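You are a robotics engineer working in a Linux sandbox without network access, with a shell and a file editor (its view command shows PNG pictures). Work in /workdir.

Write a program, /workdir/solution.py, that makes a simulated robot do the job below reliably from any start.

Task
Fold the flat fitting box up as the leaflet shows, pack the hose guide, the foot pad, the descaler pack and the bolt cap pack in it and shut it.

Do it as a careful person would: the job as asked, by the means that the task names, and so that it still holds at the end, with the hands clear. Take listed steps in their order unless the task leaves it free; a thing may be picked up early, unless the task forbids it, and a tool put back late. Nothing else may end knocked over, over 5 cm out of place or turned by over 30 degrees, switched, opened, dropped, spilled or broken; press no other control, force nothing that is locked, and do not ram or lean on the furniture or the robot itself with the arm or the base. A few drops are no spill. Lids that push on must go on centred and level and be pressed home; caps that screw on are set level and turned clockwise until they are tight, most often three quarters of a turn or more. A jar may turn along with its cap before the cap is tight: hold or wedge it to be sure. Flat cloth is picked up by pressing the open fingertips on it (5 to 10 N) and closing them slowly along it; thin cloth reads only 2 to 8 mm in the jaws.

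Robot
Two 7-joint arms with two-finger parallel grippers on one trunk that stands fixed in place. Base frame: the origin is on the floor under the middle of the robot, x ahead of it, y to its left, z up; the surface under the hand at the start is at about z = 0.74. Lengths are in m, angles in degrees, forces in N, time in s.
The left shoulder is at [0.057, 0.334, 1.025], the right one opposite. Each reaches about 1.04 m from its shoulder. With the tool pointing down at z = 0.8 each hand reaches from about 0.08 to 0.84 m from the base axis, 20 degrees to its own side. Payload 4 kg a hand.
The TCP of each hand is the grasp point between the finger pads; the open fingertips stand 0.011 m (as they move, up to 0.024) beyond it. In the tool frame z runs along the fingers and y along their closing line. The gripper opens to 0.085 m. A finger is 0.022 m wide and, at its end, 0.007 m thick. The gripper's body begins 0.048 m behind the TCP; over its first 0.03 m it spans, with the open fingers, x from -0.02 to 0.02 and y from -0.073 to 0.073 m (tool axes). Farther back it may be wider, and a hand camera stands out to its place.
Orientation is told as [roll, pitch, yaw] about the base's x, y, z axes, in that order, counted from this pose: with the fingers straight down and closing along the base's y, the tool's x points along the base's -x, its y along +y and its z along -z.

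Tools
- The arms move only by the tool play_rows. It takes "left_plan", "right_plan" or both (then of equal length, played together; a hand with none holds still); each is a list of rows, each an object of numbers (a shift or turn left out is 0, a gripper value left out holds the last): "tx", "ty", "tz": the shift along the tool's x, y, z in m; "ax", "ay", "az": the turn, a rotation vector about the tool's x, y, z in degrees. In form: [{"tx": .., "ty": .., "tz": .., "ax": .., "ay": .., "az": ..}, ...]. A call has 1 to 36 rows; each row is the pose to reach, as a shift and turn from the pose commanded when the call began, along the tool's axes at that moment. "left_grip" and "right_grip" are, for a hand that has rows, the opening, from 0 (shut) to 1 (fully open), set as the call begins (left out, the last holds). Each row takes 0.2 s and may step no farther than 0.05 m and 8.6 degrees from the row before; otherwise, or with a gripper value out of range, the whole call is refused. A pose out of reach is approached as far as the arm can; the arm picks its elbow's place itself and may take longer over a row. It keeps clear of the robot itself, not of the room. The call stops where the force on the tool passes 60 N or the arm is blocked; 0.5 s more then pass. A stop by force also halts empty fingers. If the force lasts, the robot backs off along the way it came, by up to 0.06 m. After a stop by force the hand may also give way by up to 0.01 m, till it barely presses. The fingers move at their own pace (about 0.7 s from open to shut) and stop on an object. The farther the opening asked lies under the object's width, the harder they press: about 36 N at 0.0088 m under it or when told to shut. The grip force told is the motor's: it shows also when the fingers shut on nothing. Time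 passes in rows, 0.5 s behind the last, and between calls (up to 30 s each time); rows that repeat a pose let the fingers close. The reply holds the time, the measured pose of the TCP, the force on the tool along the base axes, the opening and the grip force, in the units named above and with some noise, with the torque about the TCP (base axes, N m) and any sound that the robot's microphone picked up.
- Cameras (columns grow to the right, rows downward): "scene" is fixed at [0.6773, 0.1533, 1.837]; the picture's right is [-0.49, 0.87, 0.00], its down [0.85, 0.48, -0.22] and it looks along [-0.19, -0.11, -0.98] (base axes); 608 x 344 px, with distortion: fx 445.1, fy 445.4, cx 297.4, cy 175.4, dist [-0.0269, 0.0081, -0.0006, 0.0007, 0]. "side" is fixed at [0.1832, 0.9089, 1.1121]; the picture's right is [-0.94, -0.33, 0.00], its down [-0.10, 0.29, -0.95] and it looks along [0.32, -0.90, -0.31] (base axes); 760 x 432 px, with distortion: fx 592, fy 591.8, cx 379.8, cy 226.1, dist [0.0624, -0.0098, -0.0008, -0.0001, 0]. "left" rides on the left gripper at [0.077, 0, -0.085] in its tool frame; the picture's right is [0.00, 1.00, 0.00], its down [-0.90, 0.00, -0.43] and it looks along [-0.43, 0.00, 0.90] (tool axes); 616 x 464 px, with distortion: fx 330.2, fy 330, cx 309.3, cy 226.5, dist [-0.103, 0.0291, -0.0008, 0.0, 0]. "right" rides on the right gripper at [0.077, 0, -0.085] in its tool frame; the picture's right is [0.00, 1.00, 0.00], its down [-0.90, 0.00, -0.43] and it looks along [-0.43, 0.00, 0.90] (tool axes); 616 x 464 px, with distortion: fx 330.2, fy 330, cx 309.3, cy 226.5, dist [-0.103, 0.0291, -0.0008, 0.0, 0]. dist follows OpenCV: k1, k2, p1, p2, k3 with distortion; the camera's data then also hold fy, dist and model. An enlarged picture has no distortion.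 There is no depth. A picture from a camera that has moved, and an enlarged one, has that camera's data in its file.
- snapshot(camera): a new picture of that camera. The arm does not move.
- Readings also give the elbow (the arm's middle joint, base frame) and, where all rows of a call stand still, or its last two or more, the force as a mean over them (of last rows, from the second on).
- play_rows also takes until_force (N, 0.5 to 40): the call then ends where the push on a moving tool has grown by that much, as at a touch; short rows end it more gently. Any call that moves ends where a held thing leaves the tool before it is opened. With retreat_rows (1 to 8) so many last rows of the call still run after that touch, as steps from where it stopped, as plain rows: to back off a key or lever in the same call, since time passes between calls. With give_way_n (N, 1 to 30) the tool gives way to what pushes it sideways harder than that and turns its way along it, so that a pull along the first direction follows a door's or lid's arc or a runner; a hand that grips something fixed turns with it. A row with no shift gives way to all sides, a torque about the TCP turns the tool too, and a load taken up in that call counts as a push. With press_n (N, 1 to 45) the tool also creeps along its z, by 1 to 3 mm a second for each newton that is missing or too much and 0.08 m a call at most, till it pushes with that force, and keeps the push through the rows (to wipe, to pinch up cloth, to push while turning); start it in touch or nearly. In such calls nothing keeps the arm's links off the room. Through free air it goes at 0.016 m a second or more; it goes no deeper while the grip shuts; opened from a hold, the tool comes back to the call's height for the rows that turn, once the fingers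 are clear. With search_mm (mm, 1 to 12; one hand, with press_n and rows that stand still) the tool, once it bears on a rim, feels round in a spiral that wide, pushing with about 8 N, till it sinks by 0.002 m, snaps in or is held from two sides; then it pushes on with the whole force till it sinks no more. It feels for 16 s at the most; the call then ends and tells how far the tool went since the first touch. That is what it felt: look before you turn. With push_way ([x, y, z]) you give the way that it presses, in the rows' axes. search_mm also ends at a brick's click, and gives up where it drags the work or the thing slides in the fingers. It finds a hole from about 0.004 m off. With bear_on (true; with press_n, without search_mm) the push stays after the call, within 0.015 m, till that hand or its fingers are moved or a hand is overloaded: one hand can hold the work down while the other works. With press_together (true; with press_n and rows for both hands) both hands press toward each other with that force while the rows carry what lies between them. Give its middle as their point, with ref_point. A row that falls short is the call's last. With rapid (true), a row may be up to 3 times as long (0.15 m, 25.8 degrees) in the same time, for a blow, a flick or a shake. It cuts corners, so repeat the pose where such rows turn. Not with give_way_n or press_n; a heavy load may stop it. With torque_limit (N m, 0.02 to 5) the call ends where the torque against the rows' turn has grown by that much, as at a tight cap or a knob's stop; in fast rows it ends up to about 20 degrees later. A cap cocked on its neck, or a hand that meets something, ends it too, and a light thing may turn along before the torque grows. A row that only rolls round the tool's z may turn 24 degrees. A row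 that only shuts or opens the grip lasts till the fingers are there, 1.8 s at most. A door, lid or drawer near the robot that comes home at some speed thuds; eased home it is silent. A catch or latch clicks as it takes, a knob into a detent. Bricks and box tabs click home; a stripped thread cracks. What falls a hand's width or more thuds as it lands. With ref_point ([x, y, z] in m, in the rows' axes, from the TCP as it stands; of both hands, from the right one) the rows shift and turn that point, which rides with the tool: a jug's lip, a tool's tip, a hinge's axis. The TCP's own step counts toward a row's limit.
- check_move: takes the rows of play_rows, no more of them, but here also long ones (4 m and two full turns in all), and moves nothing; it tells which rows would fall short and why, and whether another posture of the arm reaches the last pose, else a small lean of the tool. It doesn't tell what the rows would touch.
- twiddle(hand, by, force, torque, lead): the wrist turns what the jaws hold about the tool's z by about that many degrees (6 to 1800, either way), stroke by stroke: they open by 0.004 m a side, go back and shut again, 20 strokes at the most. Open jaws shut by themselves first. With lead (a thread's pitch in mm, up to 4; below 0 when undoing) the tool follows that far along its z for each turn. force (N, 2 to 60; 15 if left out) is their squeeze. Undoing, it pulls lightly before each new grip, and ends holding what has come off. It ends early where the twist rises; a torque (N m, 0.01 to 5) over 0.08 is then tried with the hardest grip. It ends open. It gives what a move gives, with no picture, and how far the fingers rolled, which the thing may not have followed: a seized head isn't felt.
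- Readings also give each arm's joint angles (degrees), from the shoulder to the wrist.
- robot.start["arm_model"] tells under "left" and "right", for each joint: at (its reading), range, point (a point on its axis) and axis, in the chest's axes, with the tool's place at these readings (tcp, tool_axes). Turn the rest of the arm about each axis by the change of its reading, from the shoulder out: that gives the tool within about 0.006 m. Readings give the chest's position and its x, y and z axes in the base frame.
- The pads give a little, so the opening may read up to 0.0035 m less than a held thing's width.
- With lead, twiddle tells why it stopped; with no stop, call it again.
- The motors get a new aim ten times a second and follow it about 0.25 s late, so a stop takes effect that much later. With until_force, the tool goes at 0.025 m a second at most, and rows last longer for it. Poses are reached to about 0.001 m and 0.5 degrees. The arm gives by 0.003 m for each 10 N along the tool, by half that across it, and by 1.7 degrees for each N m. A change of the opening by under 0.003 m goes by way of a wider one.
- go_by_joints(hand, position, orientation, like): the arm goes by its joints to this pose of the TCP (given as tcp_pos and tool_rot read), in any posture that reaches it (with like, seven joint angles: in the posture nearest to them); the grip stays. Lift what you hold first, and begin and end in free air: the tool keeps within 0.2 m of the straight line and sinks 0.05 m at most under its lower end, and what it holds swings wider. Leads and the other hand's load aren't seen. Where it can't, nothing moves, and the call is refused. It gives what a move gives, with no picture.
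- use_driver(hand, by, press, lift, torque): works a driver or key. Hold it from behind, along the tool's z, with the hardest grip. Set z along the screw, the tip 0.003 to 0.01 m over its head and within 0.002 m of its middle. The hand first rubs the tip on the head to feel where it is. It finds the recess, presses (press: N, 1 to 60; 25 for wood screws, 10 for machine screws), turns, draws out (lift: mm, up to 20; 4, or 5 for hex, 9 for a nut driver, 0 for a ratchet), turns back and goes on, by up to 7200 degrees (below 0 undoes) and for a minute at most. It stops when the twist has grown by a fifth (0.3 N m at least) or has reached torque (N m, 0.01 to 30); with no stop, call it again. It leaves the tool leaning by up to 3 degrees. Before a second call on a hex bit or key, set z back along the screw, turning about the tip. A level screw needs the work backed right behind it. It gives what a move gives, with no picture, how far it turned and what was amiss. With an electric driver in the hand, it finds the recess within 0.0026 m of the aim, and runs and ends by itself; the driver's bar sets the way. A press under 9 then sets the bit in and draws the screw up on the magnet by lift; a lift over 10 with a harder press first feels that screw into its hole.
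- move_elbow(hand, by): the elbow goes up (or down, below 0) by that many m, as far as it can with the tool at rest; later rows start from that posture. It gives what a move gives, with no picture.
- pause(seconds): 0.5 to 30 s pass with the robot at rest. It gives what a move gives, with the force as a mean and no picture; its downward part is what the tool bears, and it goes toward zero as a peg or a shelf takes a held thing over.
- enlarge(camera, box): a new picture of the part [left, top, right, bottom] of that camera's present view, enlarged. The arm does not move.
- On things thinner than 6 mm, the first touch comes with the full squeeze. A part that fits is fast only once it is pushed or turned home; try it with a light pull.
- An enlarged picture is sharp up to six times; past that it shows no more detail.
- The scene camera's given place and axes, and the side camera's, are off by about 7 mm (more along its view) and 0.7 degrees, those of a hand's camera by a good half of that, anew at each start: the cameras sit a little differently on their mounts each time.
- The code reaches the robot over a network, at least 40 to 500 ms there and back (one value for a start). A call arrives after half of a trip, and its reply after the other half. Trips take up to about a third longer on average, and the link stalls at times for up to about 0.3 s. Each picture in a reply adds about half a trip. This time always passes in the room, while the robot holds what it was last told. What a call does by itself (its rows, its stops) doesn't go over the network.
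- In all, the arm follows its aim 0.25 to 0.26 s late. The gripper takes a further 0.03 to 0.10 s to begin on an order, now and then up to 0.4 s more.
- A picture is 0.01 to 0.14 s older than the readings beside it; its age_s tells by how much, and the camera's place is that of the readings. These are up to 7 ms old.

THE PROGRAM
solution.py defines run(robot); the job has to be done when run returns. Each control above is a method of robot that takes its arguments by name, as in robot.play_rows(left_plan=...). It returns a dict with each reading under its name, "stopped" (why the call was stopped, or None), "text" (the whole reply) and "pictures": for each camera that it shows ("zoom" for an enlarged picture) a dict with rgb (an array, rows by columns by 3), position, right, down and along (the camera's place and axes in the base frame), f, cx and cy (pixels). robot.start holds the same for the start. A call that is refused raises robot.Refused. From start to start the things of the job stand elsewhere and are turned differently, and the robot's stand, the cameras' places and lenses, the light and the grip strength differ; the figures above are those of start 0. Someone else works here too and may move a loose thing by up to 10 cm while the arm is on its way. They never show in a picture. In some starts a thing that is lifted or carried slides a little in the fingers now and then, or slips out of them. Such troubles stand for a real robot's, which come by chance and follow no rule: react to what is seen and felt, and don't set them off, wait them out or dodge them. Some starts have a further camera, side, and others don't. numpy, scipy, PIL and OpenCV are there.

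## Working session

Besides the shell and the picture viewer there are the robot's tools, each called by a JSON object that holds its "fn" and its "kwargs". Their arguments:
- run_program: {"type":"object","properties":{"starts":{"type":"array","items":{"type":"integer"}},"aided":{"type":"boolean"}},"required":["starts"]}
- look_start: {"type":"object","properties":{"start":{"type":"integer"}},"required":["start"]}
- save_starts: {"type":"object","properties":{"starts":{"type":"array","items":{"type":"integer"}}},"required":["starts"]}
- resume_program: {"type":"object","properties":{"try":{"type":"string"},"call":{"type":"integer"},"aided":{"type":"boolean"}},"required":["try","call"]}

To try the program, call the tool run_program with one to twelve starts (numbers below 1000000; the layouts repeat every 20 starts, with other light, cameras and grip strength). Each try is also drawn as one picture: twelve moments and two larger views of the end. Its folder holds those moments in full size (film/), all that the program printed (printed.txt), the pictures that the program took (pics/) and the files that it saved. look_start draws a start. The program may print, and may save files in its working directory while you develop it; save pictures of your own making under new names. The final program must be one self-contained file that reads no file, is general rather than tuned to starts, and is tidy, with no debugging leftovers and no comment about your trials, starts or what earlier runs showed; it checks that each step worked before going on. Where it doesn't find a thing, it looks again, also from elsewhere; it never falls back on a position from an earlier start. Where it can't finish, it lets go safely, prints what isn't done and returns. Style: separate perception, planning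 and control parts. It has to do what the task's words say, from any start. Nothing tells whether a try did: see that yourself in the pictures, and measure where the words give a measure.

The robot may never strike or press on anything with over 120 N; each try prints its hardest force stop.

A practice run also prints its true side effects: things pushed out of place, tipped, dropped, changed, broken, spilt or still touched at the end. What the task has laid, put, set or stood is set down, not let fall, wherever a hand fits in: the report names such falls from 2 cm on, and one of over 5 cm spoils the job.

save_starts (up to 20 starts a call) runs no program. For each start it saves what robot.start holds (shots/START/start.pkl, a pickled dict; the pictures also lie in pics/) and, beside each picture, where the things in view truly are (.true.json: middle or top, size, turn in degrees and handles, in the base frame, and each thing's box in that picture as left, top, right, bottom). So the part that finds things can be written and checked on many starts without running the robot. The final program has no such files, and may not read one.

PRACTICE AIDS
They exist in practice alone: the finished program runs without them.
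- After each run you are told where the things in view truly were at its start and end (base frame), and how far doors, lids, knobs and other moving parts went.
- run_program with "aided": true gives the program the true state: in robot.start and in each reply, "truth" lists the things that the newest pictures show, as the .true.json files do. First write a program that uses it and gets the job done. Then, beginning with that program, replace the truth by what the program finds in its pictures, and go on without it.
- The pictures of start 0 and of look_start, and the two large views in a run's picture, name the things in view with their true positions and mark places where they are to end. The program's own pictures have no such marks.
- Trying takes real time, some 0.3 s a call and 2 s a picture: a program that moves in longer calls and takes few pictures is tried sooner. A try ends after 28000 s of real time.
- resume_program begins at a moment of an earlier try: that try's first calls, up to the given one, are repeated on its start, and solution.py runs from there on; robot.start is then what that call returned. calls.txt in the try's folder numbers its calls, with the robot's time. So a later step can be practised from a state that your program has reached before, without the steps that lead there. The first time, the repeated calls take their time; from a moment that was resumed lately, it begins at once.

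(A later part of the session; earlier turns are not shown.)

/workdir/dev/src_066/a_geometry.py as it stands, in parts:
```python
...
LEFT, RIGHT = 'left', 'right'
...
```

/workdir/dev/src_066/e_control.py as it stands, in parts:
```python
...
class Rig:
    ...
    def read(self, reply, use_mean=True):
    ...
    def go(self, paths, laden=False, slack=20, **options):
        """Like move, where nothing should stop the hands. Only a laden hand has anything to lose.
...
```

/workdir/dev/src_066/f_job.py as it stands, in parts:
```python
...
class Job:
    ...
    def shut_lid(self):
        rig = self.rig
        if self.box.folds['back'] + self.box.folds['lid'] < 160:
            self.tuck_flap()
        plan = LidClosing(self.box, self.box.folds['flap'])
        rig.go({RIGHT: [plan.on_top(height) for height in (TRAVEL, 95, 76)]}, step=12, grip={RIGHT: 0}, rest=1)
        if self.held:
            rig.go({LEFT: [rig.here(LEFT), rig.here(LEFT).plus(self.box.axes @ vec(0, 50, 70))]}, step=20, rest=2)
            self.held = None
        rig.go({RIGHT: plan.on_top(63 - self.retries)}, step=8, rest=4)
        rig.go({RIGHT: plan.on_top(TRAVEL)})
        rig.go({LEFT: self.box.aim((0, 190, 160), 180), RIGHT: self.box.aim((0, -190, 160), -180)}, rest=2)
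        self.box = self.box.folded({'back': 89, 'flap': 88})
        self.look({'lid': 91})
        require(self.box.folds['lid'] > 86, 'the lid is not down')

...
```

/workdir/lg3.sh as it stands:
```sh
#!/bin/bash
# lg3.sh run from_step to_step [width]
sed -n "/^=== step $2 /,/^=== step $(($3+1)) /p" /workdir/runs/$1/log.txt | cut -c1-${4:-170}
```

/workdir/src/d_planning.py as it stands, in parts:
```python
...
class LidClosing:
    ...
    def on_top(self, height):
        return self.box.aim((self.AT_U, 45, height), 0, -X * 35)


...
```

{"fn": "run_program", "kwargs": {"starts": [174,176,177,178,179,175], "aided": true}}

```text
start 174: the program ran to its end; ended at 646 s after 419 calls; force stops 0; side effects: none; picture: runs/072_start174/film.png
truly, at the start (base frame, m): flat fitting box middle [0.497, 0.077, 0.75], turned -179.0 degrees; hose guide middle [0.567, 0.385, 0.757], turned 179.0 degrees; flat fitting box inside top [0.497, 0.076, 0.752], turned -179.0 degrees; foot pad middle [0.438, 0.336, 0.757], turned 19.0 degrees; descaler pack middle [0.645, -0.363, 0.757], turned -104.0 degrees; bolt cap pack middle [0.363, -0.319, 0.757], turned -93.0 degrees; flat fitting box lid middle [0.499, -0.134, 0.75], turned to 0.0 degrees (shut 90.0, open 0.0); flat fitting box left lid wing middle [0.604, -0.136, 0.75], turned to 0.0 degrees (shut 90.0, open 0.0); flat fitting box lid flap middle [0.5, -0.232, 0.75], turned to 0.0 degrees (shut 90.0, open 0.0); flat fitting box back wall middle [0.498, -0.031, 0.75], turned to -0.0 degrees (shut 90.0, open 0.0); flat fitting box right lid wing middle [0.394, -0.139, 0.75], turned to 0.0 degrees (shut 90.0, open 0.0); flat fitting box left back ear middle [0.613, -0.029, 0.75], turned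 to 0.0 degrees (shut 90.0, open 0.0); flat fitting box inner wall middle [0.495, 0.245, 0.75], turned to 0.0 degrees (shut 90.0, open 0.0); flat fitting box wall top middle [0.495, 0.215, 0.75], turned to -0.0 degrees (shut 90.0, open 0.0); flat fitting box front wall middle [0.495, 0.186, 0.75], turned to -0.0 degrees (shut 90.0, open 0.0); flat fitting box right back ear middle [0.382, -0.032, 0.75], turned to 0.0 degrees (shut 90.0, open 0.0)
truly, at the end (base frame, m): flat fitting box middle [0.493, 0.08, 0.75], turned -177.0 degrees; hose guide middle [0.519, 0.116, 0.76], turned -178.0 degrees; flat fitting box inside top [0.493, 0.079, 0.752], turned -177.0 degrees; foot pad middle [0.527, 0.049, 0.76], turned 8.0 degrees; descaler pack middle [0.458, 0.049, 0.76], turned -88.0 degrees; bolt cap pack middle [0.452, 0.11, 0.76], turned -88.0 degrees; flat fitting box wall top middle [0.49, 0.159, 0.803], turned to 93.6 degrees (shut 90.0, open 0.0); flat fitting box front wall middle [0.489, 0.162, 0.777], turned to 89.5 degrees (shut 90.0, open 0.0); flat fitting box back wall middle [0.497, -0.002, 0.777], turned to 87.6 degrees (shut 90.0, open 0.0); flat fitting box lid flap middle [0.49, 0.151, 0.782], turned to 87.5 degrees (shut 90.0, open 0.0); flat fitting box inner wall middle [0.49, 0.155, 0.777], turned to 85.6 degrees (shut 90.0, open 0.0); flat fitting box left front ear middle [0.549, 0.161, 0.777], turned to 89.6 degrees (shut 90.0, open 0.0); flat fitting box right front ear middle [0.43, 0.156, 0.777], turned to 89.6 degrees (shut 90.0, open 0.0); flat fitting box left back ear middle [0.556, 0.005, 0.777], turned to 89.5 degrees (shut 90.0, open 0.0); flat fitting box right back ear middle [0.437, -0.001, 0.777], turned to 89.5 degrees (shut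 90.0, open 0.0); flat fitting box lid middle [0.493, 0.073, 0.804], turned to 92.1 degrees (shut 90.0, open 0.0)
truly, parts that move: flat fitting box lid turns from 90 (shut) to 0 (open) degrees: 0 at the start, -0.9 to 92.1 on the way, 92.1 at the end; flat fitting box left lid wing turns from 90 (shut) to 0 (open) degrees: 0 at the start, 0 to 154.5 on the way, 88 at the end; flat fitting box lid flap turns from 90 (shut) to 0 (open) degrees: 0 at the start, 0 to 104.6 on the way, 87.5 at the end; flat fitting box back wall turns from 90 (shut) to 0 (open) degrees: -0 at the start, -0.2 to 90.5 on the way, 87.6 at the end; flat fitting box right lid wing turns from 90 (shut) to 0 (open) degrees: 0 at the start, 0 to 154.7 on the way, 88 at the end; flat fitting box left back ear turns from 90 (shut) to 0 (open) degrees: 0 at the start, -78.3 to 160.9 on the way, 89.5 at the end; flat fitting box inner wall turns from 90 (shut) to 0 (open) degrees: 0 at the start, 0 to 128.3 on the way, 85.6 at the end; flat fitting box wall top turns from 90 (shut) to 0 (open) degrees: -0 at the start, -0 to 94.7 on the way, 93.6 at the end
DONE

start 176: the program ran to its end; ended at 765 s after 454 calls; force stops 0; side effects: none; picture: runs/072_start176/film.png
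truly, at the start (base frame, m): flat fitting box middle [0.432, 0.071, 0.75], turned -179.0 degrees; hose guide middle [0.565, 0.281, 0.757], turned 19.0 degrees; flat fitting box inside top [0.432, 0.069, 0.752], turned -179.0 degrees; foot pad middle [0.449, 0.412, 0.757], turned 73.0 degrees; descaler pack middle [0.463, -0.377, 0.757], turned 35.0 degrees; bolt cap pack middle [0.548, -0.314, 0.757], turned 80.0 degrees; flat fitting box left lid wing middle [0.539, -0.143, 0.75], turned to 0.0 degrees (shut 90.0, open 0.0); flat fitting box inner wall middle [0.43, 0.238, 0.75], turned to -0.0 degrees (shut 90.0, open 0.0); flat fitting box wall top middle [0.431, 0.209, 0.75], turned to -0.0 degrees (shut 90.0, open 0.0); flat fitting box left front ear middle [0.546, 0.179, 0.75], turned to -0.0 degrees (shut 90.0, open 0.0); flat fitting box front wall middle [0.431, 0.179, 0.75], turned to -0.0 degrees (shut 90.0, open 0.0); flat fitting box lid middle [0.434, -0.141, 0.75], turned to 0.0 degrees (shut 90.0, open 0.0); flat fitting box lid flap middle [0.435, -0.239, 0.75], turned to 0.0 degrees (shut 90.0, open 0.0); flat fitting box left back ear middle [0.548, -0.036, 0.75], turned to 0.0 degrees (shut 90.0, open 0.0); flat fitting box back wall middle [0.433, -0.038, 0.75], turned to -0.0 degrees (shut 90.0, open 0.0); flat fitting box left side middle [0.548, 0.072, 0.75], turned to -0.0 degrees (shut 90.0, open 0.0)
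truly, at the end (base frame, m): flat fitting box middle [0.432, 0.073, 0.75], turned -178.0 degrees; hose guide middle [0.463, 0.105, 0.76], turned 4.0 degrees; flat fitting box inside top [0.432, 0.071, 0.752], turned -178.0 degrees; foot pad middle [0.466, 0.044, 0.76], turned 63.0 degrees; descaler pack middle [0.397, 0.037, 0.76], turned 92.0 degrees; bolt cap pack middle [0.392, 0.104, 0.76], turned 92.0 degrees; flat fitting box wall top middle [0.429, 0.151, 0.803], turned to 93.4 degrees (shut 90.0, open 0.0); flat fitting box back wall middle [0.435, -0.01, 0.777], turned to 87.5 degrees (shut 90.0, open 0.0); flat fitting box front wall middle [0.429, 0.154, 0.777], turned to 89.5 degrees (shut 90.0, open 0.0); flat fitting box lid flap middle [0.429, 0.143, 0.783], turned to 87.9 degrees (shut 90.0, open 0.0); flat fitting box inner wall middle [0.429, 0.147, 0.777], turned to 85.8 degrees (shut 90.0, open 0.0); flat fitting box left front ear middle [0.488, 0.153, 0.777], turned to 89.6 degrees (shut 90.0, open 0.0); flat fitting box right front ear middle [0.369, 0.149, 0.777], turned to 89.6 degrees (shut 90.0, open 0.0); flat fitting box left back ear middle [0.494, -0.004, 0.777], turned to 89.5 degrees (shut 90.0, open 0.0); flat fitting box right back ear middle [0.375, -0.008, 0.777], turned to 89.5 degrees (shut 90.0, open 0.0); flat fitting box lid middle [0.432, 0.065, 0.804], turned to 91.7 degrees (shut 90.0, open 0.0)
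truly, parts that move: flat fitting box left lid wing turns from 90 (shut) to 0 (open) degrees: 0 at the start, 0 to 153.2 on the way, 88 at the end; flat fitting box inner wall turns from 90 (shut) to 0 (open) degrees: -0 at the start, -0 to 131.4 on the way, 85.8 at the end; flat fitting box wall top turns from 90 (shut) to 0 (open) degrees: -0 at the start, -0 to 94.8 on the way, 93.4 at the end; flat fitting box left front ear turns from 90 (shut) to 0 (open) degrees: -0 at the start, -78.2 to 149.6 on the way, 89.6 at the end; flat fitting box front wall turns from 90 (shut) to 0 (open) degrees: -0 at the start, -0.1 to 90.6 on the way, 89.5 at the end; flat fitting box lid turns from 90 (shut) to 0 (open) degrees: 0 at the start, -1 to 91.7 on the way, 91.7 at the end; flat fitting box lid flap turns from 90 (shut) to 0 (open) degrees: 0 at the start, 0 to 105.7 on the way, 87.9 at the end; flat fitting box left back ear turns from 90 (shut) to 0 (open) degrees: 0 at the start, -78.2 to 161.1 on the way, 89.5 at the end
Trouble in "pack the hose guide": the fingers missed the hose guide
Trouble in "pack the bolt cap pack": a move was stopped: stopped in row 20 (right hand): the held thing left the tool; the commanded pose is now the measured one
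DONE

start 177: the program ran to its end; ended at 669 s after 419 calls; force stops 0; side effects: none; picture: runs/072_start177/film.png
truly, at the start (base frame, m): flat fitting box middle [0.487, 0.02, 0.75], turned 178.0 degrees; hose guide middle [0.524, 0.39, 0.757], turned -19.0 degrees; flat fitting box inside top [0.487, 0.018, 0.752], turned 178.0 degrees; foot pad middle [0.377, 0.323, 0.757], turned 101.0 degrees; descaler pack middle [0.587, -0.348, 0.757], turned 179.0 degrees; bolt cap pack middle [0.525, -0.479, 0.757], turned 89.0 degrees; flat fitting box right front ear middle [0.375, 0.131, 0.75], turned to -0.0 degrees (shut 90.0, open 0.0); flat fitting box wall top middle [0.492, 0.158, 0.75], turned to -0.0 degrees (shut 90.0, open 0.0); flat fitting box inner wall middle [0.493, 0.187, 0.75], turned to -0.0 degrees (shut 90.0, open 0.0); flat fitting box front wall middle [0.491, 0.128, 0.75], turned to -0.0 degrees (shut 90.0, open 0.0); flat fitting box right lid wing middle [0.375, -0.191, 0.75], turned to 0.0 degrees (shut 90.0, open 0.0); flat fitting box lid middle [0.48, -0.191, 0.75], turned to 0.0 degrees (shut 90.0, open 0.0); flat fitting box back wall middle [0.484, -0.088, 0.75], turned to -0.0 degrees (shut 90.0, open 0.0); flat fitting box right back ear middle [0.368, -0.084, 0.75], turned to 0.0 degrees (shut 90.0, open 0.0); flat fitting box lid flap middle [0.477, -0.29, 0.75], turned to 0.0 degrees (shut 90.0, open 0.0); flat fitting box right side middle [0.372, 0.024, 0.75], turned to -0.0 degrees (shut 90.0, open 0.0)
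truly, at the end (base frame, m): flat fitting box middle [0.488, 0.027, 0.75], turned -179.0 degrees; hose guide middle [0.521, 0.059, 0.76], turned 3.0 degrees; flat fitting box inside top [0.488, 0.026, 0.752], turned -179.0 degrees; foot pad middle [0.52, -0.002, 0.76], turned 87.0 degrees; descaler pack middle [0.453, -0.004, 0.76], turned -90.0 degrees; bolt cap pack middle [0.45, 0.058, 0.76], turned 90.0 degrees; flat fitting box wall top middle [0.487, 0.106, 0.803], turned to 93.0 degrees (shut 90.0, open 0.0); flat fitting box front wall middle [0.487, 0.109, 0.777], turned to 89.5 degrees (shut 90.0, open 0.0); flat fitting box back wall middle [0.489, -0.055, 0.777], turned to 87.6 degrees (shut 90.0, open 0.0); flat fitting box lid flap middle [0.487, 0.098, 0.783], turned to 87.8 degrees (shut 90.0, open 0.0); flat fitting box inner wall middle [0.487, 0.102, 0.777], turned to 86.2 degrees (shut 90.0, open 0.0); flat fitting box left front ear middle [0.546, 0.107, 0.777], turned to 89.6 degrees (shut 90.0, open 0.0); flat fitting box right front ear middle [0.427, 0.105, 0.777], turned to 89.6 degrees (shut 90.0, open 0.0); flat fitting box left back ear middle [0.548, -0.05, 0.777], turned to 89.5 degrees (shut 90.0, open 0.0); flat fitting box right back ear middle [0.429, -0.052, 0.777], turned to 89.5 degrees (shut 90.0, open 0.0); flat fitting box lid middle [0.488, 0.02, 0.804], turned to 91.9 degrees (shut 90.0, open 0.0)
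truly, parts that move: flat fitting box right front ear turns from 90 (shut) to 0 (open) degrees: -0 at the start, -75.2 to 149.2 on the way, 89.6 at the end; flat fitting box wall top turns from 90 (shut) to 0 (open) degrees: -0 at the start, -0 to 94.5 on the way, 93 at the end; flat fitting box inner wall turns from 90 (shut) to 0 (open) degrees: -0 at the start, -0 to 136.1 on the way, 86.2 at the end; flat fitting box front wall turns from 90 (shut) to 0 (open) degrees: -0 at the start, -0 to 90.6 on the way, 89.5 at the end; flat fitting box right lid wing turns from 90 (shut) to 0 (open) degrees: 0 at the start, 0 to 155.9 on the way, 88.2 at the end; flat fitting box lid turns from 90 (shut) to 0 (open) degrees: 0 at the start, -1 to 91.9 on the way, 91.9 at the end; flat fitting box back wall turns from 90 (shut) to 0 (open) degrees: -0 at the start, -0.2 to 90.6 on the way, 87.6 at the end; flat fitting box right back ear turns from 90 (shut) to 0 (open) degrees: 0 at the start, -75.1 to 161 on the way, 89.5 at the end
DONE

start 178: the program ran to its end; ended at 667 s after 417 calls; force stops 0; side effects: none; picture: runs/072_start178/film.png
truly, at the start (base frame, m): flat fitting box middle [0.44, 0.061, 0.75], turned -178.0 degrees; hose guide middle [0.409, 0.297, 0.757], turned 141.0 degrees; flat fitting box inside top [0.44, 0.059, 0.752], turned -178.0 degrees; foot pad middle [0.33, 0.402, 0.757], turned 122.0 degrees; descaler pack middle [0.417, -0.439, 0.757], turned 119.0 degrees; bolt cap pack middle [0.37, -0.353, 0.757], turned 125.0 degrees; flat fitting box left lid wing middle [0.554, -0.149, 0.75], turned to 0.0 degrees (shut 90.0, open 0.0); flat fitting box inner wall middle [0.432, 0.228, 0.75], turned to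 -0.0 degrees (shut 90.0, open 0.0); flat fitting box lid middle [0.449, -0.15, 0.75], turned to 0.0 degrees (shut 90.0, open 0.0); flat fitting box wall top middle [0.434, 0.199, 0.75], turned to -0.0 degrees (shut 90.0, open 0.0); flat fitting box front wall middle [0.435, 0.169, 0.75], turned to -0.0 degrees (shut 90.0, open 0.0); flat fitting box left front ear middle [0.55, 0.173, 0.75], turned to -0.0 degrees (shut 90.0, open 0.0); flat fitting box lid flap middle [0.453, -0.249, 0.75], turned to 0.0 degrees (shut 90.0, open 0.0); flat fitting box left back ear middle [0.56, -0.042, 0.75], turned to 0.0 degrees (shut 90.0, open 0.0); leaflet middle [0.703, 0.004, 0.882], turned -88.0 degrees; flat fitting box back wall middle [0.444, -0.047, 0.75], turned to -0.0 degrees (shut 90.0, open 0.0)
truly, at the end (base frame, m): flat fitting box middle [0.441, 0.068, 0.75], turned -177.0 degrees; hose guide middle [0.464, 0.102, 0.76], turned -178.0 degrees; flat fitting box inside top [0.441, 0.066, 0.752], turned -177.0 degrees; foot pad middle [0.473, 0.04, 0.76], turned 106.0 degrees; descaler pack middle [0.407, 0.031, 0.76], turned 94.0 degrees; bolt cap pack middle [0.398, 0.097, 0.76], turned 92.0 degrees; flat fitting box wall top middle [0.437, 0.146, 0.803], turned to 92.7 degrees (shut 90.0, open 0.0); flat fitting box back wall middle [0.446, -0.015, 0.777], turned to 87.6 degrees (shut 90.0, open 0.0); flat fitting box front wall middle [0.436, 0.149, 0.777], turned to 89.5 degrees (shut 90.0, open 0.0); flat fitting box lid flap middle [0.437, 0.138, 0.781], turned to 87.3 degrees (shut 90.0, open 0.0); flat fitting box inner wall middle [0.437, 0.142, 0.777], turned to 86.5 degrees (shut 90.0, open 0.0); flat fitting box left front ear middle [0.496,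 0.149, 0.777], turned to 89.6 degrees (shut 90.0, open 0.0); flat fitting box left back ear middle [0.505, -0.007, 0.777], turned to 89.5 degrees (shut 90.0, open 0.0); flat fitting box right back ear middle [0.386, -0.014, 0.777], turned to 89.5 degrees (shut 90.0, open 0.0); flat fitting box right front ear middle [0.377, 0.143, 0.777], turned to 89.6 degrees (shut 90.0, open 0.0); flat fitting box lid middle [0.442, 0.061, 0.803], turned to 92.4 degrees (shut 90.0, open 0.0)
truly, parts that move: flat fitting box left lid wing turns from 90 (shut) to 0 (open) degrees: 0 at the start, 0 to 158.7 on the way, 90.2 at the end; flat fitting box inner wall turns from 90 (shut) to 0 (open) degrees: -0 at the start, -0 to 129 on the way, 86.5 at the end; flat fitting box lid turns from 90 (shut) to 0 (open) degrees: 0 at the start, -1.1 to 92.4 on the way, 92.4 at the end; flat fitting box wall top turns from 90 (shut) to 0 (open) degrees: -0 at the start, -0 to 94.7 on the way, 92.7 at the end; flat fitting box front wall turns from 90 (shut) to 0 (open) degrees: -0 at the start, -0.1 to 90.5 on the way, 89.5 at the end; flat fitting box left front ear turns from 90 (shut) to 0 (open) degrees: -0 at the start, -78.8 to 148.9 on the way, 89.6 at the end; flat fitting box lid flap turns from 90 (shut) to 0 (open) degrees: 0 at the start, 0 to 105.6 on the way, 87.3 at the end; flat fitting box left back ear turns from 90 (shut) to 0 (open) degrees: 0 at the start, -78.8 to 159.9 on the way, 89.5 at the end
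DONE

start 179: the program ran to its end; ended at 592 s after 420 calls; force stops 0; side effects: none; picture: runs/072_start179/film.png
truly, at the start (base frame, m): flat fitting box middle [0.463, 0.122, 0.75], turned 180.0 degrees; hose guide middle [0.553, 0.351, 0.757], turned 158.0 degrees; flat fitting box inside top [0.463, 0.12, 0.752], turned 180.0 degrees; foot pad middle [0.407, 0.431, 0.757], turned 112.0 degrees; descaler pack middle [0.579, -0.26, 0.757], turned -133.0 degrees; bolt cap pack middle [0.372, -0.268, 0.757], turned 109.0 degrees; flat fitting box left lid wing middle [0.567, -0.094, 0.75], turned to 0.0 degrees (shut 90.0, open 0.0); flat fitting box lid middle [0.462, -0.09, 0.75], turned to 0.0 degrees (shut 90.0, open 0.0); flat fitting box lid flap middle [0.461, -0.188, 0.75], turned to 0.0 degrees (shut 90.0, open 0.0); flat fitting box left back ear middle [0.578, 0.013, 0.75], turned to 0.0 degrees (shut 90.0, open 0.0); flat fitting box inner wall middle [0.465, 0.289, 0.75], turned to -0.0 degrees (shut 90.0, open 0.0); flat fitting box back wall middle [0.463, 0.013, 0.75], turned to -0.0 degrees (shut 90.0, open 0.0); flat fitting box wall top middle [0.464, 0.26, 0.75], turned to -0.0 degrees (shut 90.0, open 0.0); leaflet middle [0.724, 0.051, 0.882], turned -90.0 degrees; flat fitting box front wall middle [0.464, 0.23, 0.75], turned to -0.0 degrees (shut 90.0, open 0.0); flat fitting box left front ear middle [0.58, 0.228, 0.75], turned to -0.0 degrees (shut 90.0, open 0.0)
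truly, at the end (base frame, m): flat fitting box middle [0.461, 0.128, 0.75], turned -179.0 degrees; hose guide middle [0.493, 0.16, 0.76], turned 179.0 degrees; flat fitting box inside top [0.461, 0.127, 0.752], turned -179.0 degrees; foot pad middle [0.494, 0.098, 0.76], turned 98.0 degrees; descaler pack middle [0.424, 0.098, 0.76], turned -89.0 degrees; bolt cap pack middle [0.422, 0.162, 0.76], turned 91.0 degrees; flat fitting box wall top middle [0.46, 0.207, 0.803], turned to 91.7 degrees (shut 90.0, open 0.0); flat fitting box back wall middle [0.463, 0.046, 0.777], turned to 87.5 degrees (shut 90.0, open 0.0); flat fitting box front wall middle [0.459, 0.21, 0.777], turned to 89.5 degrees (shut 90.0, open 0.0); flat fitting box lid flap middle [0.46, 0.199, 0.786], turned to 88.5 degrees (shut 90.0, open 0.0); flat fitting box inner wall middle [0.46, 0.203, 0.777], turned to 87.5 degrees (shut 90.0, open 0.0); flat fitting box left front ear middle [0.519, 0.208, 0.777], turned to 89.6 degrees (shut 90.0, open 0.0); flat fitting box left back ear middle [0.523, 0.051, 0.777], turned to 89.5 degrees (shut 90.0, open 0.0); flat fitting box right back ear middle [0.403, 0.049, 0.777], turned to 89.5 degrees (shut 90.0, open 0.0); flat fitting box right front ear middle [0.4, 0.206, 0.777], turned to 89.6 degrees (shut 90.0, open 0.0); flat fitting box lid middle [0.461, 0.121, 0.806], turned to 91.0 degrees (shut 90.0, open 0.0)
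truly, parts that move: flat fitting box left lid wing turns from 90 (shut) to 0 (open) degrees: 0 at the start, 0 to 155.3 on the way, 88.2 at the end; flat fitting box lid turns from 90 (shut) to 0 (open) degrees: 0 at the start, -0.7 to 91 on the way, 91 at the end; flat fitting box lid flap turns from 90 (shut) to 0 (open) degrees: 0 at the start, 0 to 106.4 on the way, 88.5 at the end; flat fitting box left back ear turns from 90 (shut) to 0 (open) degrees: 0 at the start, -78.6 to 160.3 on the way, 89.5 at the end; flat fitting box inner wall turns from 90 (shut) to 0 (open) degrees: -0 at the start, -0 to 129.3 on the way, 87.5 at the end; flat fitting box back wall turns from 90 (shut) to 0 (open) degrees: -0 at the start, -0.2 to 90.5 on the way, 87.5 at the end; flat fitting box wall top turns from 90 (shut) to 0 (open) degrees: -0 at the start, -0 to 92.9 on the way, 91.7 at the end; flat fitting box front wall turns from 90 (shut) to 0 (open) degrees: -0 at the start, -0.1 to 90.5 on the way, 89.5 at the end
DONE

start 175: the program ran to its end; ended at 687 s after 459 calls; force stops 0; side effects: none; picture: runs/072_start175/film.png
truly, at the start (base frame, m): flat fitting box middle [0.422, 0.162, 0.75], turned -178.0 degrees; hose guide middle [0.38, 0.466, 0.757], turned 9.0 degrees; flat fitting box inside top [0.422, 0.16, 0.752], turned -178.0 degrees; foot pad middle [0.276, 0.444, 0.757], turned 130.0 degrees; descaler pack middle [0.587, -0.269, 0.757], turned -123.0 degrees; bolt cap pack middle [0.315, -0.248, 0.757], turned -102.0 degrees; flat fitting box lid middle [0.43, -0.049, 0.75], turned to 0.0 degrees (shut 90.0, open 0.0); flat fitting box right lid wing middle [0.325, -0.056, 0.75], turned to 0.0 degrees (shut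 90.0, open 0.0); flat fitting box back wall middle [0.426, 0.054, 0.75], turned to -0.0 degrees (shut 90.0, open 0.0); flat fitting box right back ear middle [0.311, 0.05, 0.75], turned to 0.0 degrees (shut 90.0, open 0.0); flat fitting box lid flap middle [0.433, -0.147, 0.75], turned to 0.0 degrees (shut 90.0, open 0.0); flat fitting box left lid wing middle [0.535, -0.049, 0.75], turned to 0.0 degrees (shut 90.0, open 0.0); flat fitting box left back ear middle [0.542, 0.059, 0.75], turned to 0.0 degrees (shut 90.0, open 0.0); fitting box kit board middle [0.515, 0.097, 0.744], turned -88.0 degrees; flat fitting box right side middle [0.307, 0.158, 0.75], turned to -0.0 degrees (shut 90.0, open 0.0); flat fitting box inner wall middle [0.416, 0.33, 0.75], turned to -0.0 degrees (shut 90.0, open 0.0)
truly, at the end (base frame, m): flat fitting box middle [0.422, 0.172, 0.75], turned -175.0 degrees; hose guide middle [0.451, 0.205, 0.76], turned 8.0 degrees; flat fitting box inside top [0.422, 0.17, 0.752], turned -175.0 degrees; foot pad middle [0.459, 0.145, 0.76], turned 116.0 degrees; descaler pack middle [0.39, 0.136, 0.76], turned -87.0 degrees; bolt cap pack middle [0.382, 0.203, 0.76], turned -85.0 degrees; flat fitting box wall top middle [0.416, 0.25, 0.803], turned to 92.6 degrees (shut 90.0, open 0.0); flat fitting box back wall middle [0.429, 0.089, 0.777], turned to 87.6 degrees (shut 90.0, open 0.0); flat fitting box front wall middle [0.416, 0.253, 0.777], turned to 89.5 degrees (shut 90.0, open 0.0); flat fitting box lid flap middle [0.417, 0.242, 0.782], turned to 87.5 degrees (shut 90.0, open 0.0); flat fitting box inner wall middle [0.416, 0.246, 0.777], turned to 86.6 degrees (shut 90.0, open 0.0); flat fitting box left back ear middle [0.488,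 0.098, 0.777], turned to 89.5 degrees (shut 90.0, open 0.0); flat fitting box right back ear middle [0.369, 0.089, 0.777], turned to 89.5 degrees (shut 90.0, open 0.0); flat fitting box left front ear middle [0.475, 0.255, 0.777], turned to 89.6 degrees (shut 90.0, open 0.0); flat fitting box right front ear middle [0.356, 0.245, 0.777], turned to 89.6 degrees (shut 90.0, open 0.0); flat fitting box lid middle [0.423, 0.165, 0.804], turned to 92.2 degrees (shut 90.0, open 0.0)
truly, parts that move: flat fitting box lid turns from 90 (shut) to 0 (open) degrees: 0 at the start, -0.8 to 92.2 on the way, 92.2 at the end; flat fitting box right lid wing turns from 90 (shut) to 0 (open) degrees: 0 at the start, 0 to 154 on the way, 88 at the end; flat fitting box back wall turns from 90 (shut) to 0 (open) degrees: -0 at the start, -0.9 to 90.5 on the way, 87.6 at the end; flat fitting box right back ear turns from 90 (shut) to 0 (open) degrees: 0 at the start, -76.3 to 160.2 on the way, 89.5 at the end; flat fitting box lid flap turns from 90 (shut) to 0 (open) degrees: 0 at the start, 0 to 103.6 on the way, 87.5 at the end; flat fitting box left lid wing turns from 90 (shut) to 0 (open) degrees: 0 at the start, 0 to 152.4 on the way, 88 at the end; flat fitting box left back ear turns from 90 (shut) to 0 (open) degrees: 0 at the start, -78.7 to 158.7 on the way, 89.5 at the end; flat fitting box right side turns from 90 (shut) to 0 (open) degrees: -0 at the start, -0 to 160.4 on the way, 89.7 at the end
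Trouble in "pack the bolt cap pack": a move was stopped: stopped in row 9 (right hand): the held thing left the tool; the commanded pose is now the measured one
DONE
```

```bash
cd /workdir; for d in runs/072*; do echo "## $d $(grep -oE '^[0-9]+ [0-9]+s' $d/log.txt | tail -1)"; grep -E "PRINT|LOST|NONE|REFUSED|Error" $d/log.txt | cut -c1-200; grep pinch_front $d/log.txt | sed -E 's/.*F(\[[^]]*\]) (w[0-9]+).*/\1\2/' | tr '\n' ' '; echo; done
```

```text
## runs/072_start174 416 645s
PRINT DONE
[0. 0.2 -0. ]w43 [0.1 2.1 3.9]w44 [0.2 2.3 4.7]w35 [1.4 1.2 -1.6]w30 [-0.9 -0.5 3.1]w29 [-2.7 0. 9.5]w23 [-1.2 -1.7 6.9]w16 [0.7 -2.2 0.6]w9 
## runs/072_start175 456 686s
PRINT Trouble in "pack the bolt cap pack": a move was stopped: stopped in row 9 (right hand): the held thing left the tool; the commanded pose is now the measured one
PRINT DONE
[0.3 0.2 0.1]w44 [0.8 1.6 2.9]w44 [-0.5 0. 3. ]w36 [0.4 2.6 6.2]w33 [0.4 -5.6 0.6]w30 [-1.8 -7.9 5.3]w23 [-1.9 -8.7 3.2]w14 [0.4 -7.1 -7. ]w9 
## runs/072_start176 451 764s
PRINT Trouble in "pack the hose guide": the fingers missed the hose guide
PRINT Trouble in "pack the bolt cap pack": a move was stopped: stopped in row 20 (right hand): the held thing left the tool; the commanded pose is now the measured one
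PRINT DONE
[0. 0.3 -0.2]w44 [-0.4 0.5 2.9]w45 [-0.3 0.1 3.4]w36 [0.3 -0.2 3.5]w30 [-1.4 0.7 9. ]w23 [-0.6 -0.8 7.6]w15 [1.7 -1.5 0.1]w10 
## runs/072_start177 416 668s
PRINT DONE
[-0.3 0.3 0.1]w44 [-1.2 1.7 3. ]w44 [-0.9 3.1 5.6]w36 [-0.1 -0.1 2.9]w36 [0.1 0.9 5.6]w30 [0.1 -2.2 2.2]w30 [0.9 -3.2 5. ]w22 [0.8 -6.2 5.4]w16 [2. -6.4 0.4]w13 
## runs/072_start178 414 666s
PRINT DONE
[0.4 0.2 -0.1]w44 [-0.3 0.8 3.5]w45 [-0.6 -0.1 2.8]w36 [1.6 1. 2.8]w33 [1.7 -3.2 2.3]w29 [-1.8 -3.3 9.3]w22 [0.5 -4.7 4.7]w14 [2.7 -3.1 -2.6]w9 
## runs/072_start179 417 591s
PRINT DONE
[-0.1 0. -0.1]w45 [-0.4 2.8 2.6]w45 [-0.2 2.3 5.3]w37 [1.5 -0.2 3. ]w36 [2. 0.7 4.2]w33 [-1.4 -1.4 3.3]w29 [-3.2 -2.3 9.8]w23 [-1.9 -5.5 5.7]w18 [1. -3.2 -2. ]w11 
```

```bash
cd /workdir; for s in 072_start179 071_start170 071_start166 072_start176 072_start178; do ./lg3.sh $s 16 16 190 | tail -9; done
```

```text
409 576s tuck_flap:1575 | r [-35.1 45.9 123.6] F[-0.6 -0.2 0. ] w0
  LOOK 48 tuck_flap:1577 [463.9 128.3 750.2] 0.8 ag 0.94 lid=84 | err [2.9 -0.7 1.2] -0.2 tilt 0 lid=80 flap=99
413 581s shut_lid:1554 | r [-34.5 44.8 81.5] F[-1.5 -1.4 7.9] w0
414 583s shut_lid:1556 | l [45.5 122.3 129.5] F[-0.1 0.2 0.6] w0
415 585s shut_lid:1558 | r [-33.8 43.9 64.8] F[-0.1 0.4 0.8] w0
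416 586s shut_lid:1559 | r [-36.1 45.9 123.1] F[-0.8 0.1 -0.9] w0
417 591s shut_lid:1560 | l [0.4 189.6 160.3] F[0.3 -0.1 0.4] w0 | r [0.6 -187.6 161.9] F[-0.3 -0.2 0.1] w0
  LOOK 49 shut_lid:1562 [461.2 127.4 750.2] 1.1 ag 1.00 lid=97 | err [0.2 -0.6 1.2] 0.1 tilt 0 lid=91
PRINT DONE
462 658s tuck_flap:1575 | r [-33.3 44.9 125.6] F[-0.2 -0.4 -0. ] w0
  LOOK 57 tuck_flap:1577 [455.8 213.9 749.5] -1.1 ag 0.99 lid=80 | err [1.8 -0.1 0.5] -0.1 tilt 0 ridge=94 lid=80 flap=98
466 662s shut_lid:1554 | r [-36.1 45.1 81.3] F[-1.5 -1.8 9.9] w0
467 664s shut_lid:1556 | l [48.4 122.6 130.3] F[-0.3 0.1 0.5] w0
468 666s shut_lid:1558 | r [-34.9 45.2 60.8] F[-0.2 0.2 0.7] w0
469 667s shut_lid:1559 | r [-34.5 47.5 127.6] F[-0.3 1.2 -0.6] w0
470 673s shut_lid:1560 | l [0.9 189.7 159.7] F[0.2 -0.2 0.3] w0 | r [-0.8 -189.8 160.4] F[0.1 -0. 0.2] w0
  LOOK 58 shut_lid:1562 [455.5 213.9 749.5] -1.1 ag 0.99 lid=88 | err [1.5 -0.1 0.5] -0.1 tilt 0 lid=93
PRINT DONE
422 674s tuck_flap:1575 | r [-35.1 45.5 124.3] F[-0. -0.2 -0.3] w0
  LOOK 51 tuck_flap:1577 [451.6 163. 749.5] 3.9 ag 0.97 lid=82 | err [0.6 0. 0.5] -0.1 tilt 0 ridge=94 lid=81 flap=97
426 679s shut_lid:1554 | r [-35.2 47.3 82.7] F[-0.2 1.3 7.1] w0
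427 682s shut_lid:1556 | l [48.8 123.6 129. ] F[0.1 0.2 0.5] w0
428 684s shut_lid:1558 | r [-35. 45.4 65.1] F[-0.2 0.4 0.2] w0
429 685s shut_lid:1559 | r [-35.1 45.2 124.4] F[-0.3 -0.8 -0.9] w0
430 690s shut_lid:1560 | l [0.2 189.9 161.1] F[-0.2 0. 0.2] w0 | r [1.3 -189.2 160.3] F[-0.1 -0.4 0.1] w0
  LOOK 52 shut_lid:1562 [451.5 163.8 749.5] 4.4 ag 0.99 lid=105 | err [0.5 0.8 0.5] 0.4 tilt 0 inner=86 lid=91
PRINT DONE
443 746s tuck_flap:1575 | r [-36.4 45.1 125.3] F[0.1 -0.6 0.2] w0
  LOOK 54 tuck_flap:1577 [433.5 71.8 749.4] 2.1 ag 0.97 lid=82 | err [1.5 -1.2 0.4] 0.1 tilt 0 ridge=94 inner=86 lid=82
447 752s shut_lid:1554 | r [-36.3 46.9 79.9] F[0.3 0.8 5.8] w0
448 755s shut_lid:1556 | l [52.4 124.7 131.5] F[0.2 0.2 0.4] w0
449 757s shut_lid:1558 | r [-36. 45.9 63.9] F[0.2 0.6 0.8] w0
450 758s shut_lid:1559 | r [-33.7 45.1 125.4] F[-0.4 -0.1 0.4] w0
451 764s shut_lid:1560 | l [-1. 190.1 160.9] F[0.1 0.3 0. ] w0 | r [-1. -191.1 159.8] F[-0.2 -0.3 -0. ] w0
  LOOK 55 shut_lid:1562 [433.1 72.3 749.4] 2.0 ag 0.99 lid=88 | err [1.1 -0.7 0.4] 0.0 tilt 0 inner=86 lid=92 nbe=90
PRINT DONE
406 649s tuck_flap:1575 | r [-37.8 45.4 127.2] F[0.2 -0.5 0.2] w0
  LOOK 48 tuck_flap:1577 [441.6 67.3 749.4] 3.1 ag 0.95 lid=82 | err [0.6 -0.7 0.4] -0.9 tilt 0 lid=80 flap=99
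410 654s shut_lid:1554 | r [-34.4 47.2 81. ] F[-2.2 -1.4 11.7] w0
411 657s shut_lid:1556 | l [47.7 122.9 132.3] F[0.1 0.2 0.1] w0
412 659s shut_lid:1558 | r [-33.3 46.5 62.1] F[0.2 0.2 0.7] w0
413 660s shut_lid:1559 | r [-37.2 45.5 124.4] F[0. 0.7 0. ] w0
414 666s shut_lid:1560 | l [0.5 189.6 159.4] F[-0. 0.3 -0.3] w0 | r [0.7 -190.3 158.8] F[0.1 -0.2 0. ] w0
  LOOK 49 shut_lid:1562 [440.5 66.7 749.4] 3.3 ag 0.99 lid=96 | err [-0.5 -1.3 0.4] 0.3 tilt 0 lid=92
PRINT DONE
```

View /workdir/runs/072_start179/film.png

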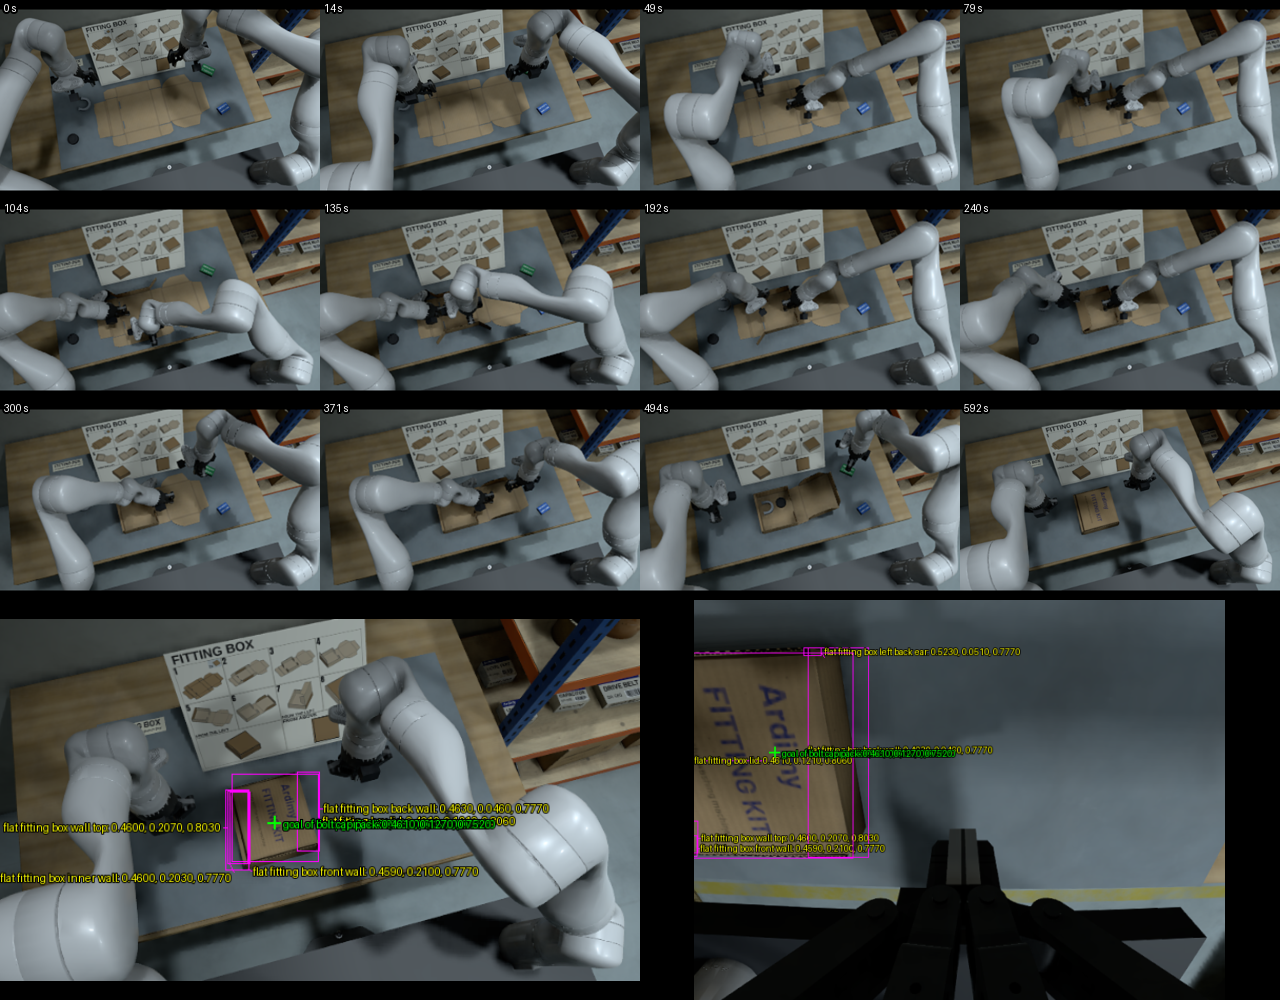

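```bash
cd /workdir; python3 - <<'EOF'
p='src/f_job.py'; s=open(p).read()
s=s.replace('''        rig.go({RIGHT: plan.on_top(63 - self.retries)}, step=8, rest=4)
''','''        for height in (67, 62.5 - self.retries):
            rig.go({RIGHT: plan.on_top(height)}, step=8, rest=4)
''')
open(p,'w').write(s)
EOF
cat src/a_geometry.py; sed -n '1,/^PART_HEIGHT/p' src/b_things.py
```

```text
"""Folds the flat fitting box, packs four parts into it and shuts it.

Lengths are in mm, angles in degrees, forces in N. The box frame has its origin under the
middle of the box's floor; u points away from the robot, v toward the front wall, z up.

Parts of this file: geometry, the things of the job, perception, planning, control, the job.
"""
import re
from collections import namedtuple
from functools import partial

import cv2
import numpy as np
from scipy.spatial.transform import Rotation

# ======================================================================== geometry

LEFT, RIGHT = 'left', 'right'
HANDS = (LEFT, RIGHT)
X, Y, Z = np.eye(3)
TOOL_DOWN = np.diag([-1.0, 1.0, -1.0])
OPEN = 85.0
WRIST_TO_TCP = 310.0


class Trouble(Exception):
    """A step did not have the effect that it should have."""


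def vec(*values):
    return np.array(values, float)


def sin(angle):
    return np.sin(np.radians(angle))


def cos(angle):
    return np.cos(np.radians(angle))


def bearing(y, x):
    return np.degrees(np.arctan2(y, x))


def length(vector, **options):
    return np.linalg.norm(vector, **options)


def wrapped(angle, lowest=-180.0, period=360.0):
    return (angle - lowest) % period + lowest


def turn(rotation_vector):
    return cv2.Rodrigues(np.radians(np.asarray(rotation_vector, float)))[0]


def frame(rotation, origin):
    matrix = np.eye(4)
    matrix[:3, :3], matrix[:3, 3] = rotation, origin
    return matrix


def turn_about(point, rotation_vector):
    rotation = turn(rotation_vector)
    return frame(rotation, point - rotation @ point)


def carry(matrix, points):
    return np.asarray(points, float) @ matrix[:3, :3].T + matrix[:3, 3]


def gap(a, b):
    """Distance and angle between two frames."""
    cosine = (np.trace(a[:3, :3].T @ b[:3, :3]) - 1) / 2
    return length(a[:3, 3] - b[:3, 3]), np.degrees(np.arccos(np.clip(cosine, -1, 1)))


def rim_of(outline, spacing):
    """Points spread along a flat outline, and the outward direction at each."""
    corners = np.c_[outline, np.zeros(len(outline))]
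    sides = np.roll(corners, -1, axis=0) - corners
    sense = np.sign(np.cross(corners, sides)[:, 2].sum())
    ends = np.cumsum(length(sides, axis=1))
    ways = np.arange(spacing / 2, ends[-1], spacing)
    on = np.searchsorted(ends, ways)
    along = sides[on] / length(sides[on], axis=1, keepdims=True)
    return corners[on] + sides[on] - along * (ends[on] - ways)[:, None], sense * np.cross(along, Z)


def tip(opening=0.0, side=0):
    """The end of a pad's face (side 1 or -1), or the middle between both, in the tool frame."""
    return vec(0, side * opening / 2, np.sqrt(57.5 ** 2 - (opening / 2 - 5.7) ** 2) - 33.7)


def tip_ball(opening, side):
    """The middle of the 7 mm thick end of one finger, in the tool frame."""
    return tip(opening, side) + vec(0, side * 3.5, -3.5)


class Aim:
    """A pose of the tool: where one of its points is, its yaw, and which way its top leans."""

    def __init__(self, place, yaw, lean=(0, 0), point=None):
        self.place, self.yaw, self.lean = np.array(place, float), float(yaw), vec(*lean[:2], 0)
        self.point = tip() if point is None else np.array(point, float)
        self.axes = turn(vec(-self.lean[1], self.lean[0], 0)) @ turn(Z * self.yaw) @ TOOL_DOWN
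        self.frame = frame(self.axes, self.place - self.axes @ self.point)
        self.wrist = carry(self.frame, -Z * WRIST_TO_TCP)

    @staticmethod
    def of(tool, near_yaw, point):
        up = -tool[:3, 2]
        aside = length(up[:2])
        lean = vec(up[0], up[1], 0) / max(aside, 1e-9) * bearing(aside, up[2])
        level = turn(np.cross(Z, lean)).T @ tool[:3, :3] @ TOOL_DOWN
        yaw = wrapped(bearing(level[1, 0], level[0, 0]), near_yaw - 180)
        return Aim(carry(tool, point), yaw, lean, point)

    def plus(self, shift):
        return Aim(self.place + shift, self.yaw, self.lean, self.point)

    def toward(self, other, share):
        place = carry(self.frame, other.point)
        return Aim(place + (other.place - place) * share, self.yaw + (other.yaw - self.yaw) * share,
                   self.lean + (other.lean - self.lean) * share, other.point)


# ======================================================================== the things of the job

CARD = 3.0
FAR, NEAR = 1, -1
END = {FAR: 'far', NEAR: 'near'}

Panel = namedtuple('Panel', 'parent hinge out reach outline')


def _panels():
    """The blank's panels as they lie flat, each after the panel that it hangs on."""
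    def mirrored(half):
        return half + [(-u, v) for u, v in reversed(half)]

    def panel(parent, hinge, out, reach, outline):
        return Panel(parent, vec(*hinge, CARD / 2), out, reach, np.array(outline, float))

    panels = {
        'floor': panel(None, (0, 0), Y, 0, mirrored([(89, -81.5), (89, 81.5)])),
        'front': panel('floor', (0, 81.5), Y, 53, mirrored([(90, 81.5), (90, 134.5)])),
        'ridge': panel('front', (0, 134.5), Y, 6.9, mirrored([(88, 134.5), (88, 141.4)])),
        'inner': panel('ridge', (0, 141.4), Y, 50.1, mirrored(
            [(86, 141.4), (83, 191.5), (65, 191.5), (65, 194.5), (31, 194.5), (31, 191.5)])),
        'back': panel('floor', (0, -81.5), -Y, 53.1, mirrored([(89, -81.5), (89, -134.6)])),
        'lid': panel('back', (0, -134.6), -Y, 153, mirrored([(85, -134.6), (85, -287.6)])),
        'flap': panel('lid', (0, -287.6), -Y, 45.4, mirrored([(80, -287.6), (68, -333)])),
    }
    side = [(89, -79), (142, -79), (142, 79), (89, 79)]
    ear = [(91.5, 78), (140, 78), (140, 118), (130, 138), (91.5, 138)]
    wing = [(84.5, -142), (93.5, -143.6), (101.5, -149.6), (111.5, -159.6), (120.5, -174.6),
            (129.5, -191), (129.5, -264), (84.5, -281)]
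    for su, end in END.items():
        panels[f'{end} side'] = panel('floor', (su * 89, 0), su * X, 53, [(su * u, v) for u, v in side])
        panels[f'{end} wing'] = panel('lid', (su * 84.5, 0), su * X, 45, [(su * u, v) for u, v in wing])
        for sv, which in ((1, 'front'), (-1, 'back')):
            panels[f'{end} {which} ear'] = panel(f'{end} side', (0, sv * 78), sv * Y, 60,
                                                 [(su * u, sv * v) for u, v in ear])
    return panels


PANELS = _panels()


class Box:
    """Where the box stands and how far each of its panels is folded."""

    def __init__(self, centre, yaw, folds=None):
        self.centre, self.yaw = np.array(centre, float), float(yaw)
        self.folds = dict(folds or dict.fromkeys(PANELS, 0.0))
        self.axes = turn(Z * self.yaw)

    def world(self, points):
        return self.centre + np.asarray(points, float) @ self.axes.T

    def local(self, points):
        return (points - self.centre) @ self.axes

    def aim(self, place, yaw, lean=(0, 0), point=None):
        return Aim(self.world(place), self.yaw + yaw, self.axes @ vec(*lean[:2], 0), point)

    def folded(self, folds):
        return Box(self.centre, self.yaw, {**self.folds, **folds})

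    def frames(self):
        """For each panel, the frame that takes it from the flat blank to its place in the room."""
        frames = {None: frame(self.axes, self.centre)}
        for name, panel in PANELS.items():
            axis = vec(panel.out[1], -panel.out[0], 0)
            frames[name] = frames[panel.parent] @ turn_about(panel.hinge, axis * self.folds[name])
        return np.array([frames[name] for name in PANELS])

    def rim(self, spacing=15):
        """Points of the room along the edges of all panels."""
        return np.vstack([carry(panel_frame, rim_of(panel.outline, spacing)[0] + Z * CARD / 2)
                          for panel_frame, panel in zip(self.frames(), PANELS.values())])

    def surrounds(self, points):
        return np.all(np.abs(self.local(points)[..., :2]) < (89, 81), axis=-1)

    def under(self, point):
        """The place under a point on the box's floor or on the board."""
        return self.world((*self.local(point)[:2], CARD if self.surrounds(point) else 0))


PART_HEIGHT = 17.0
```

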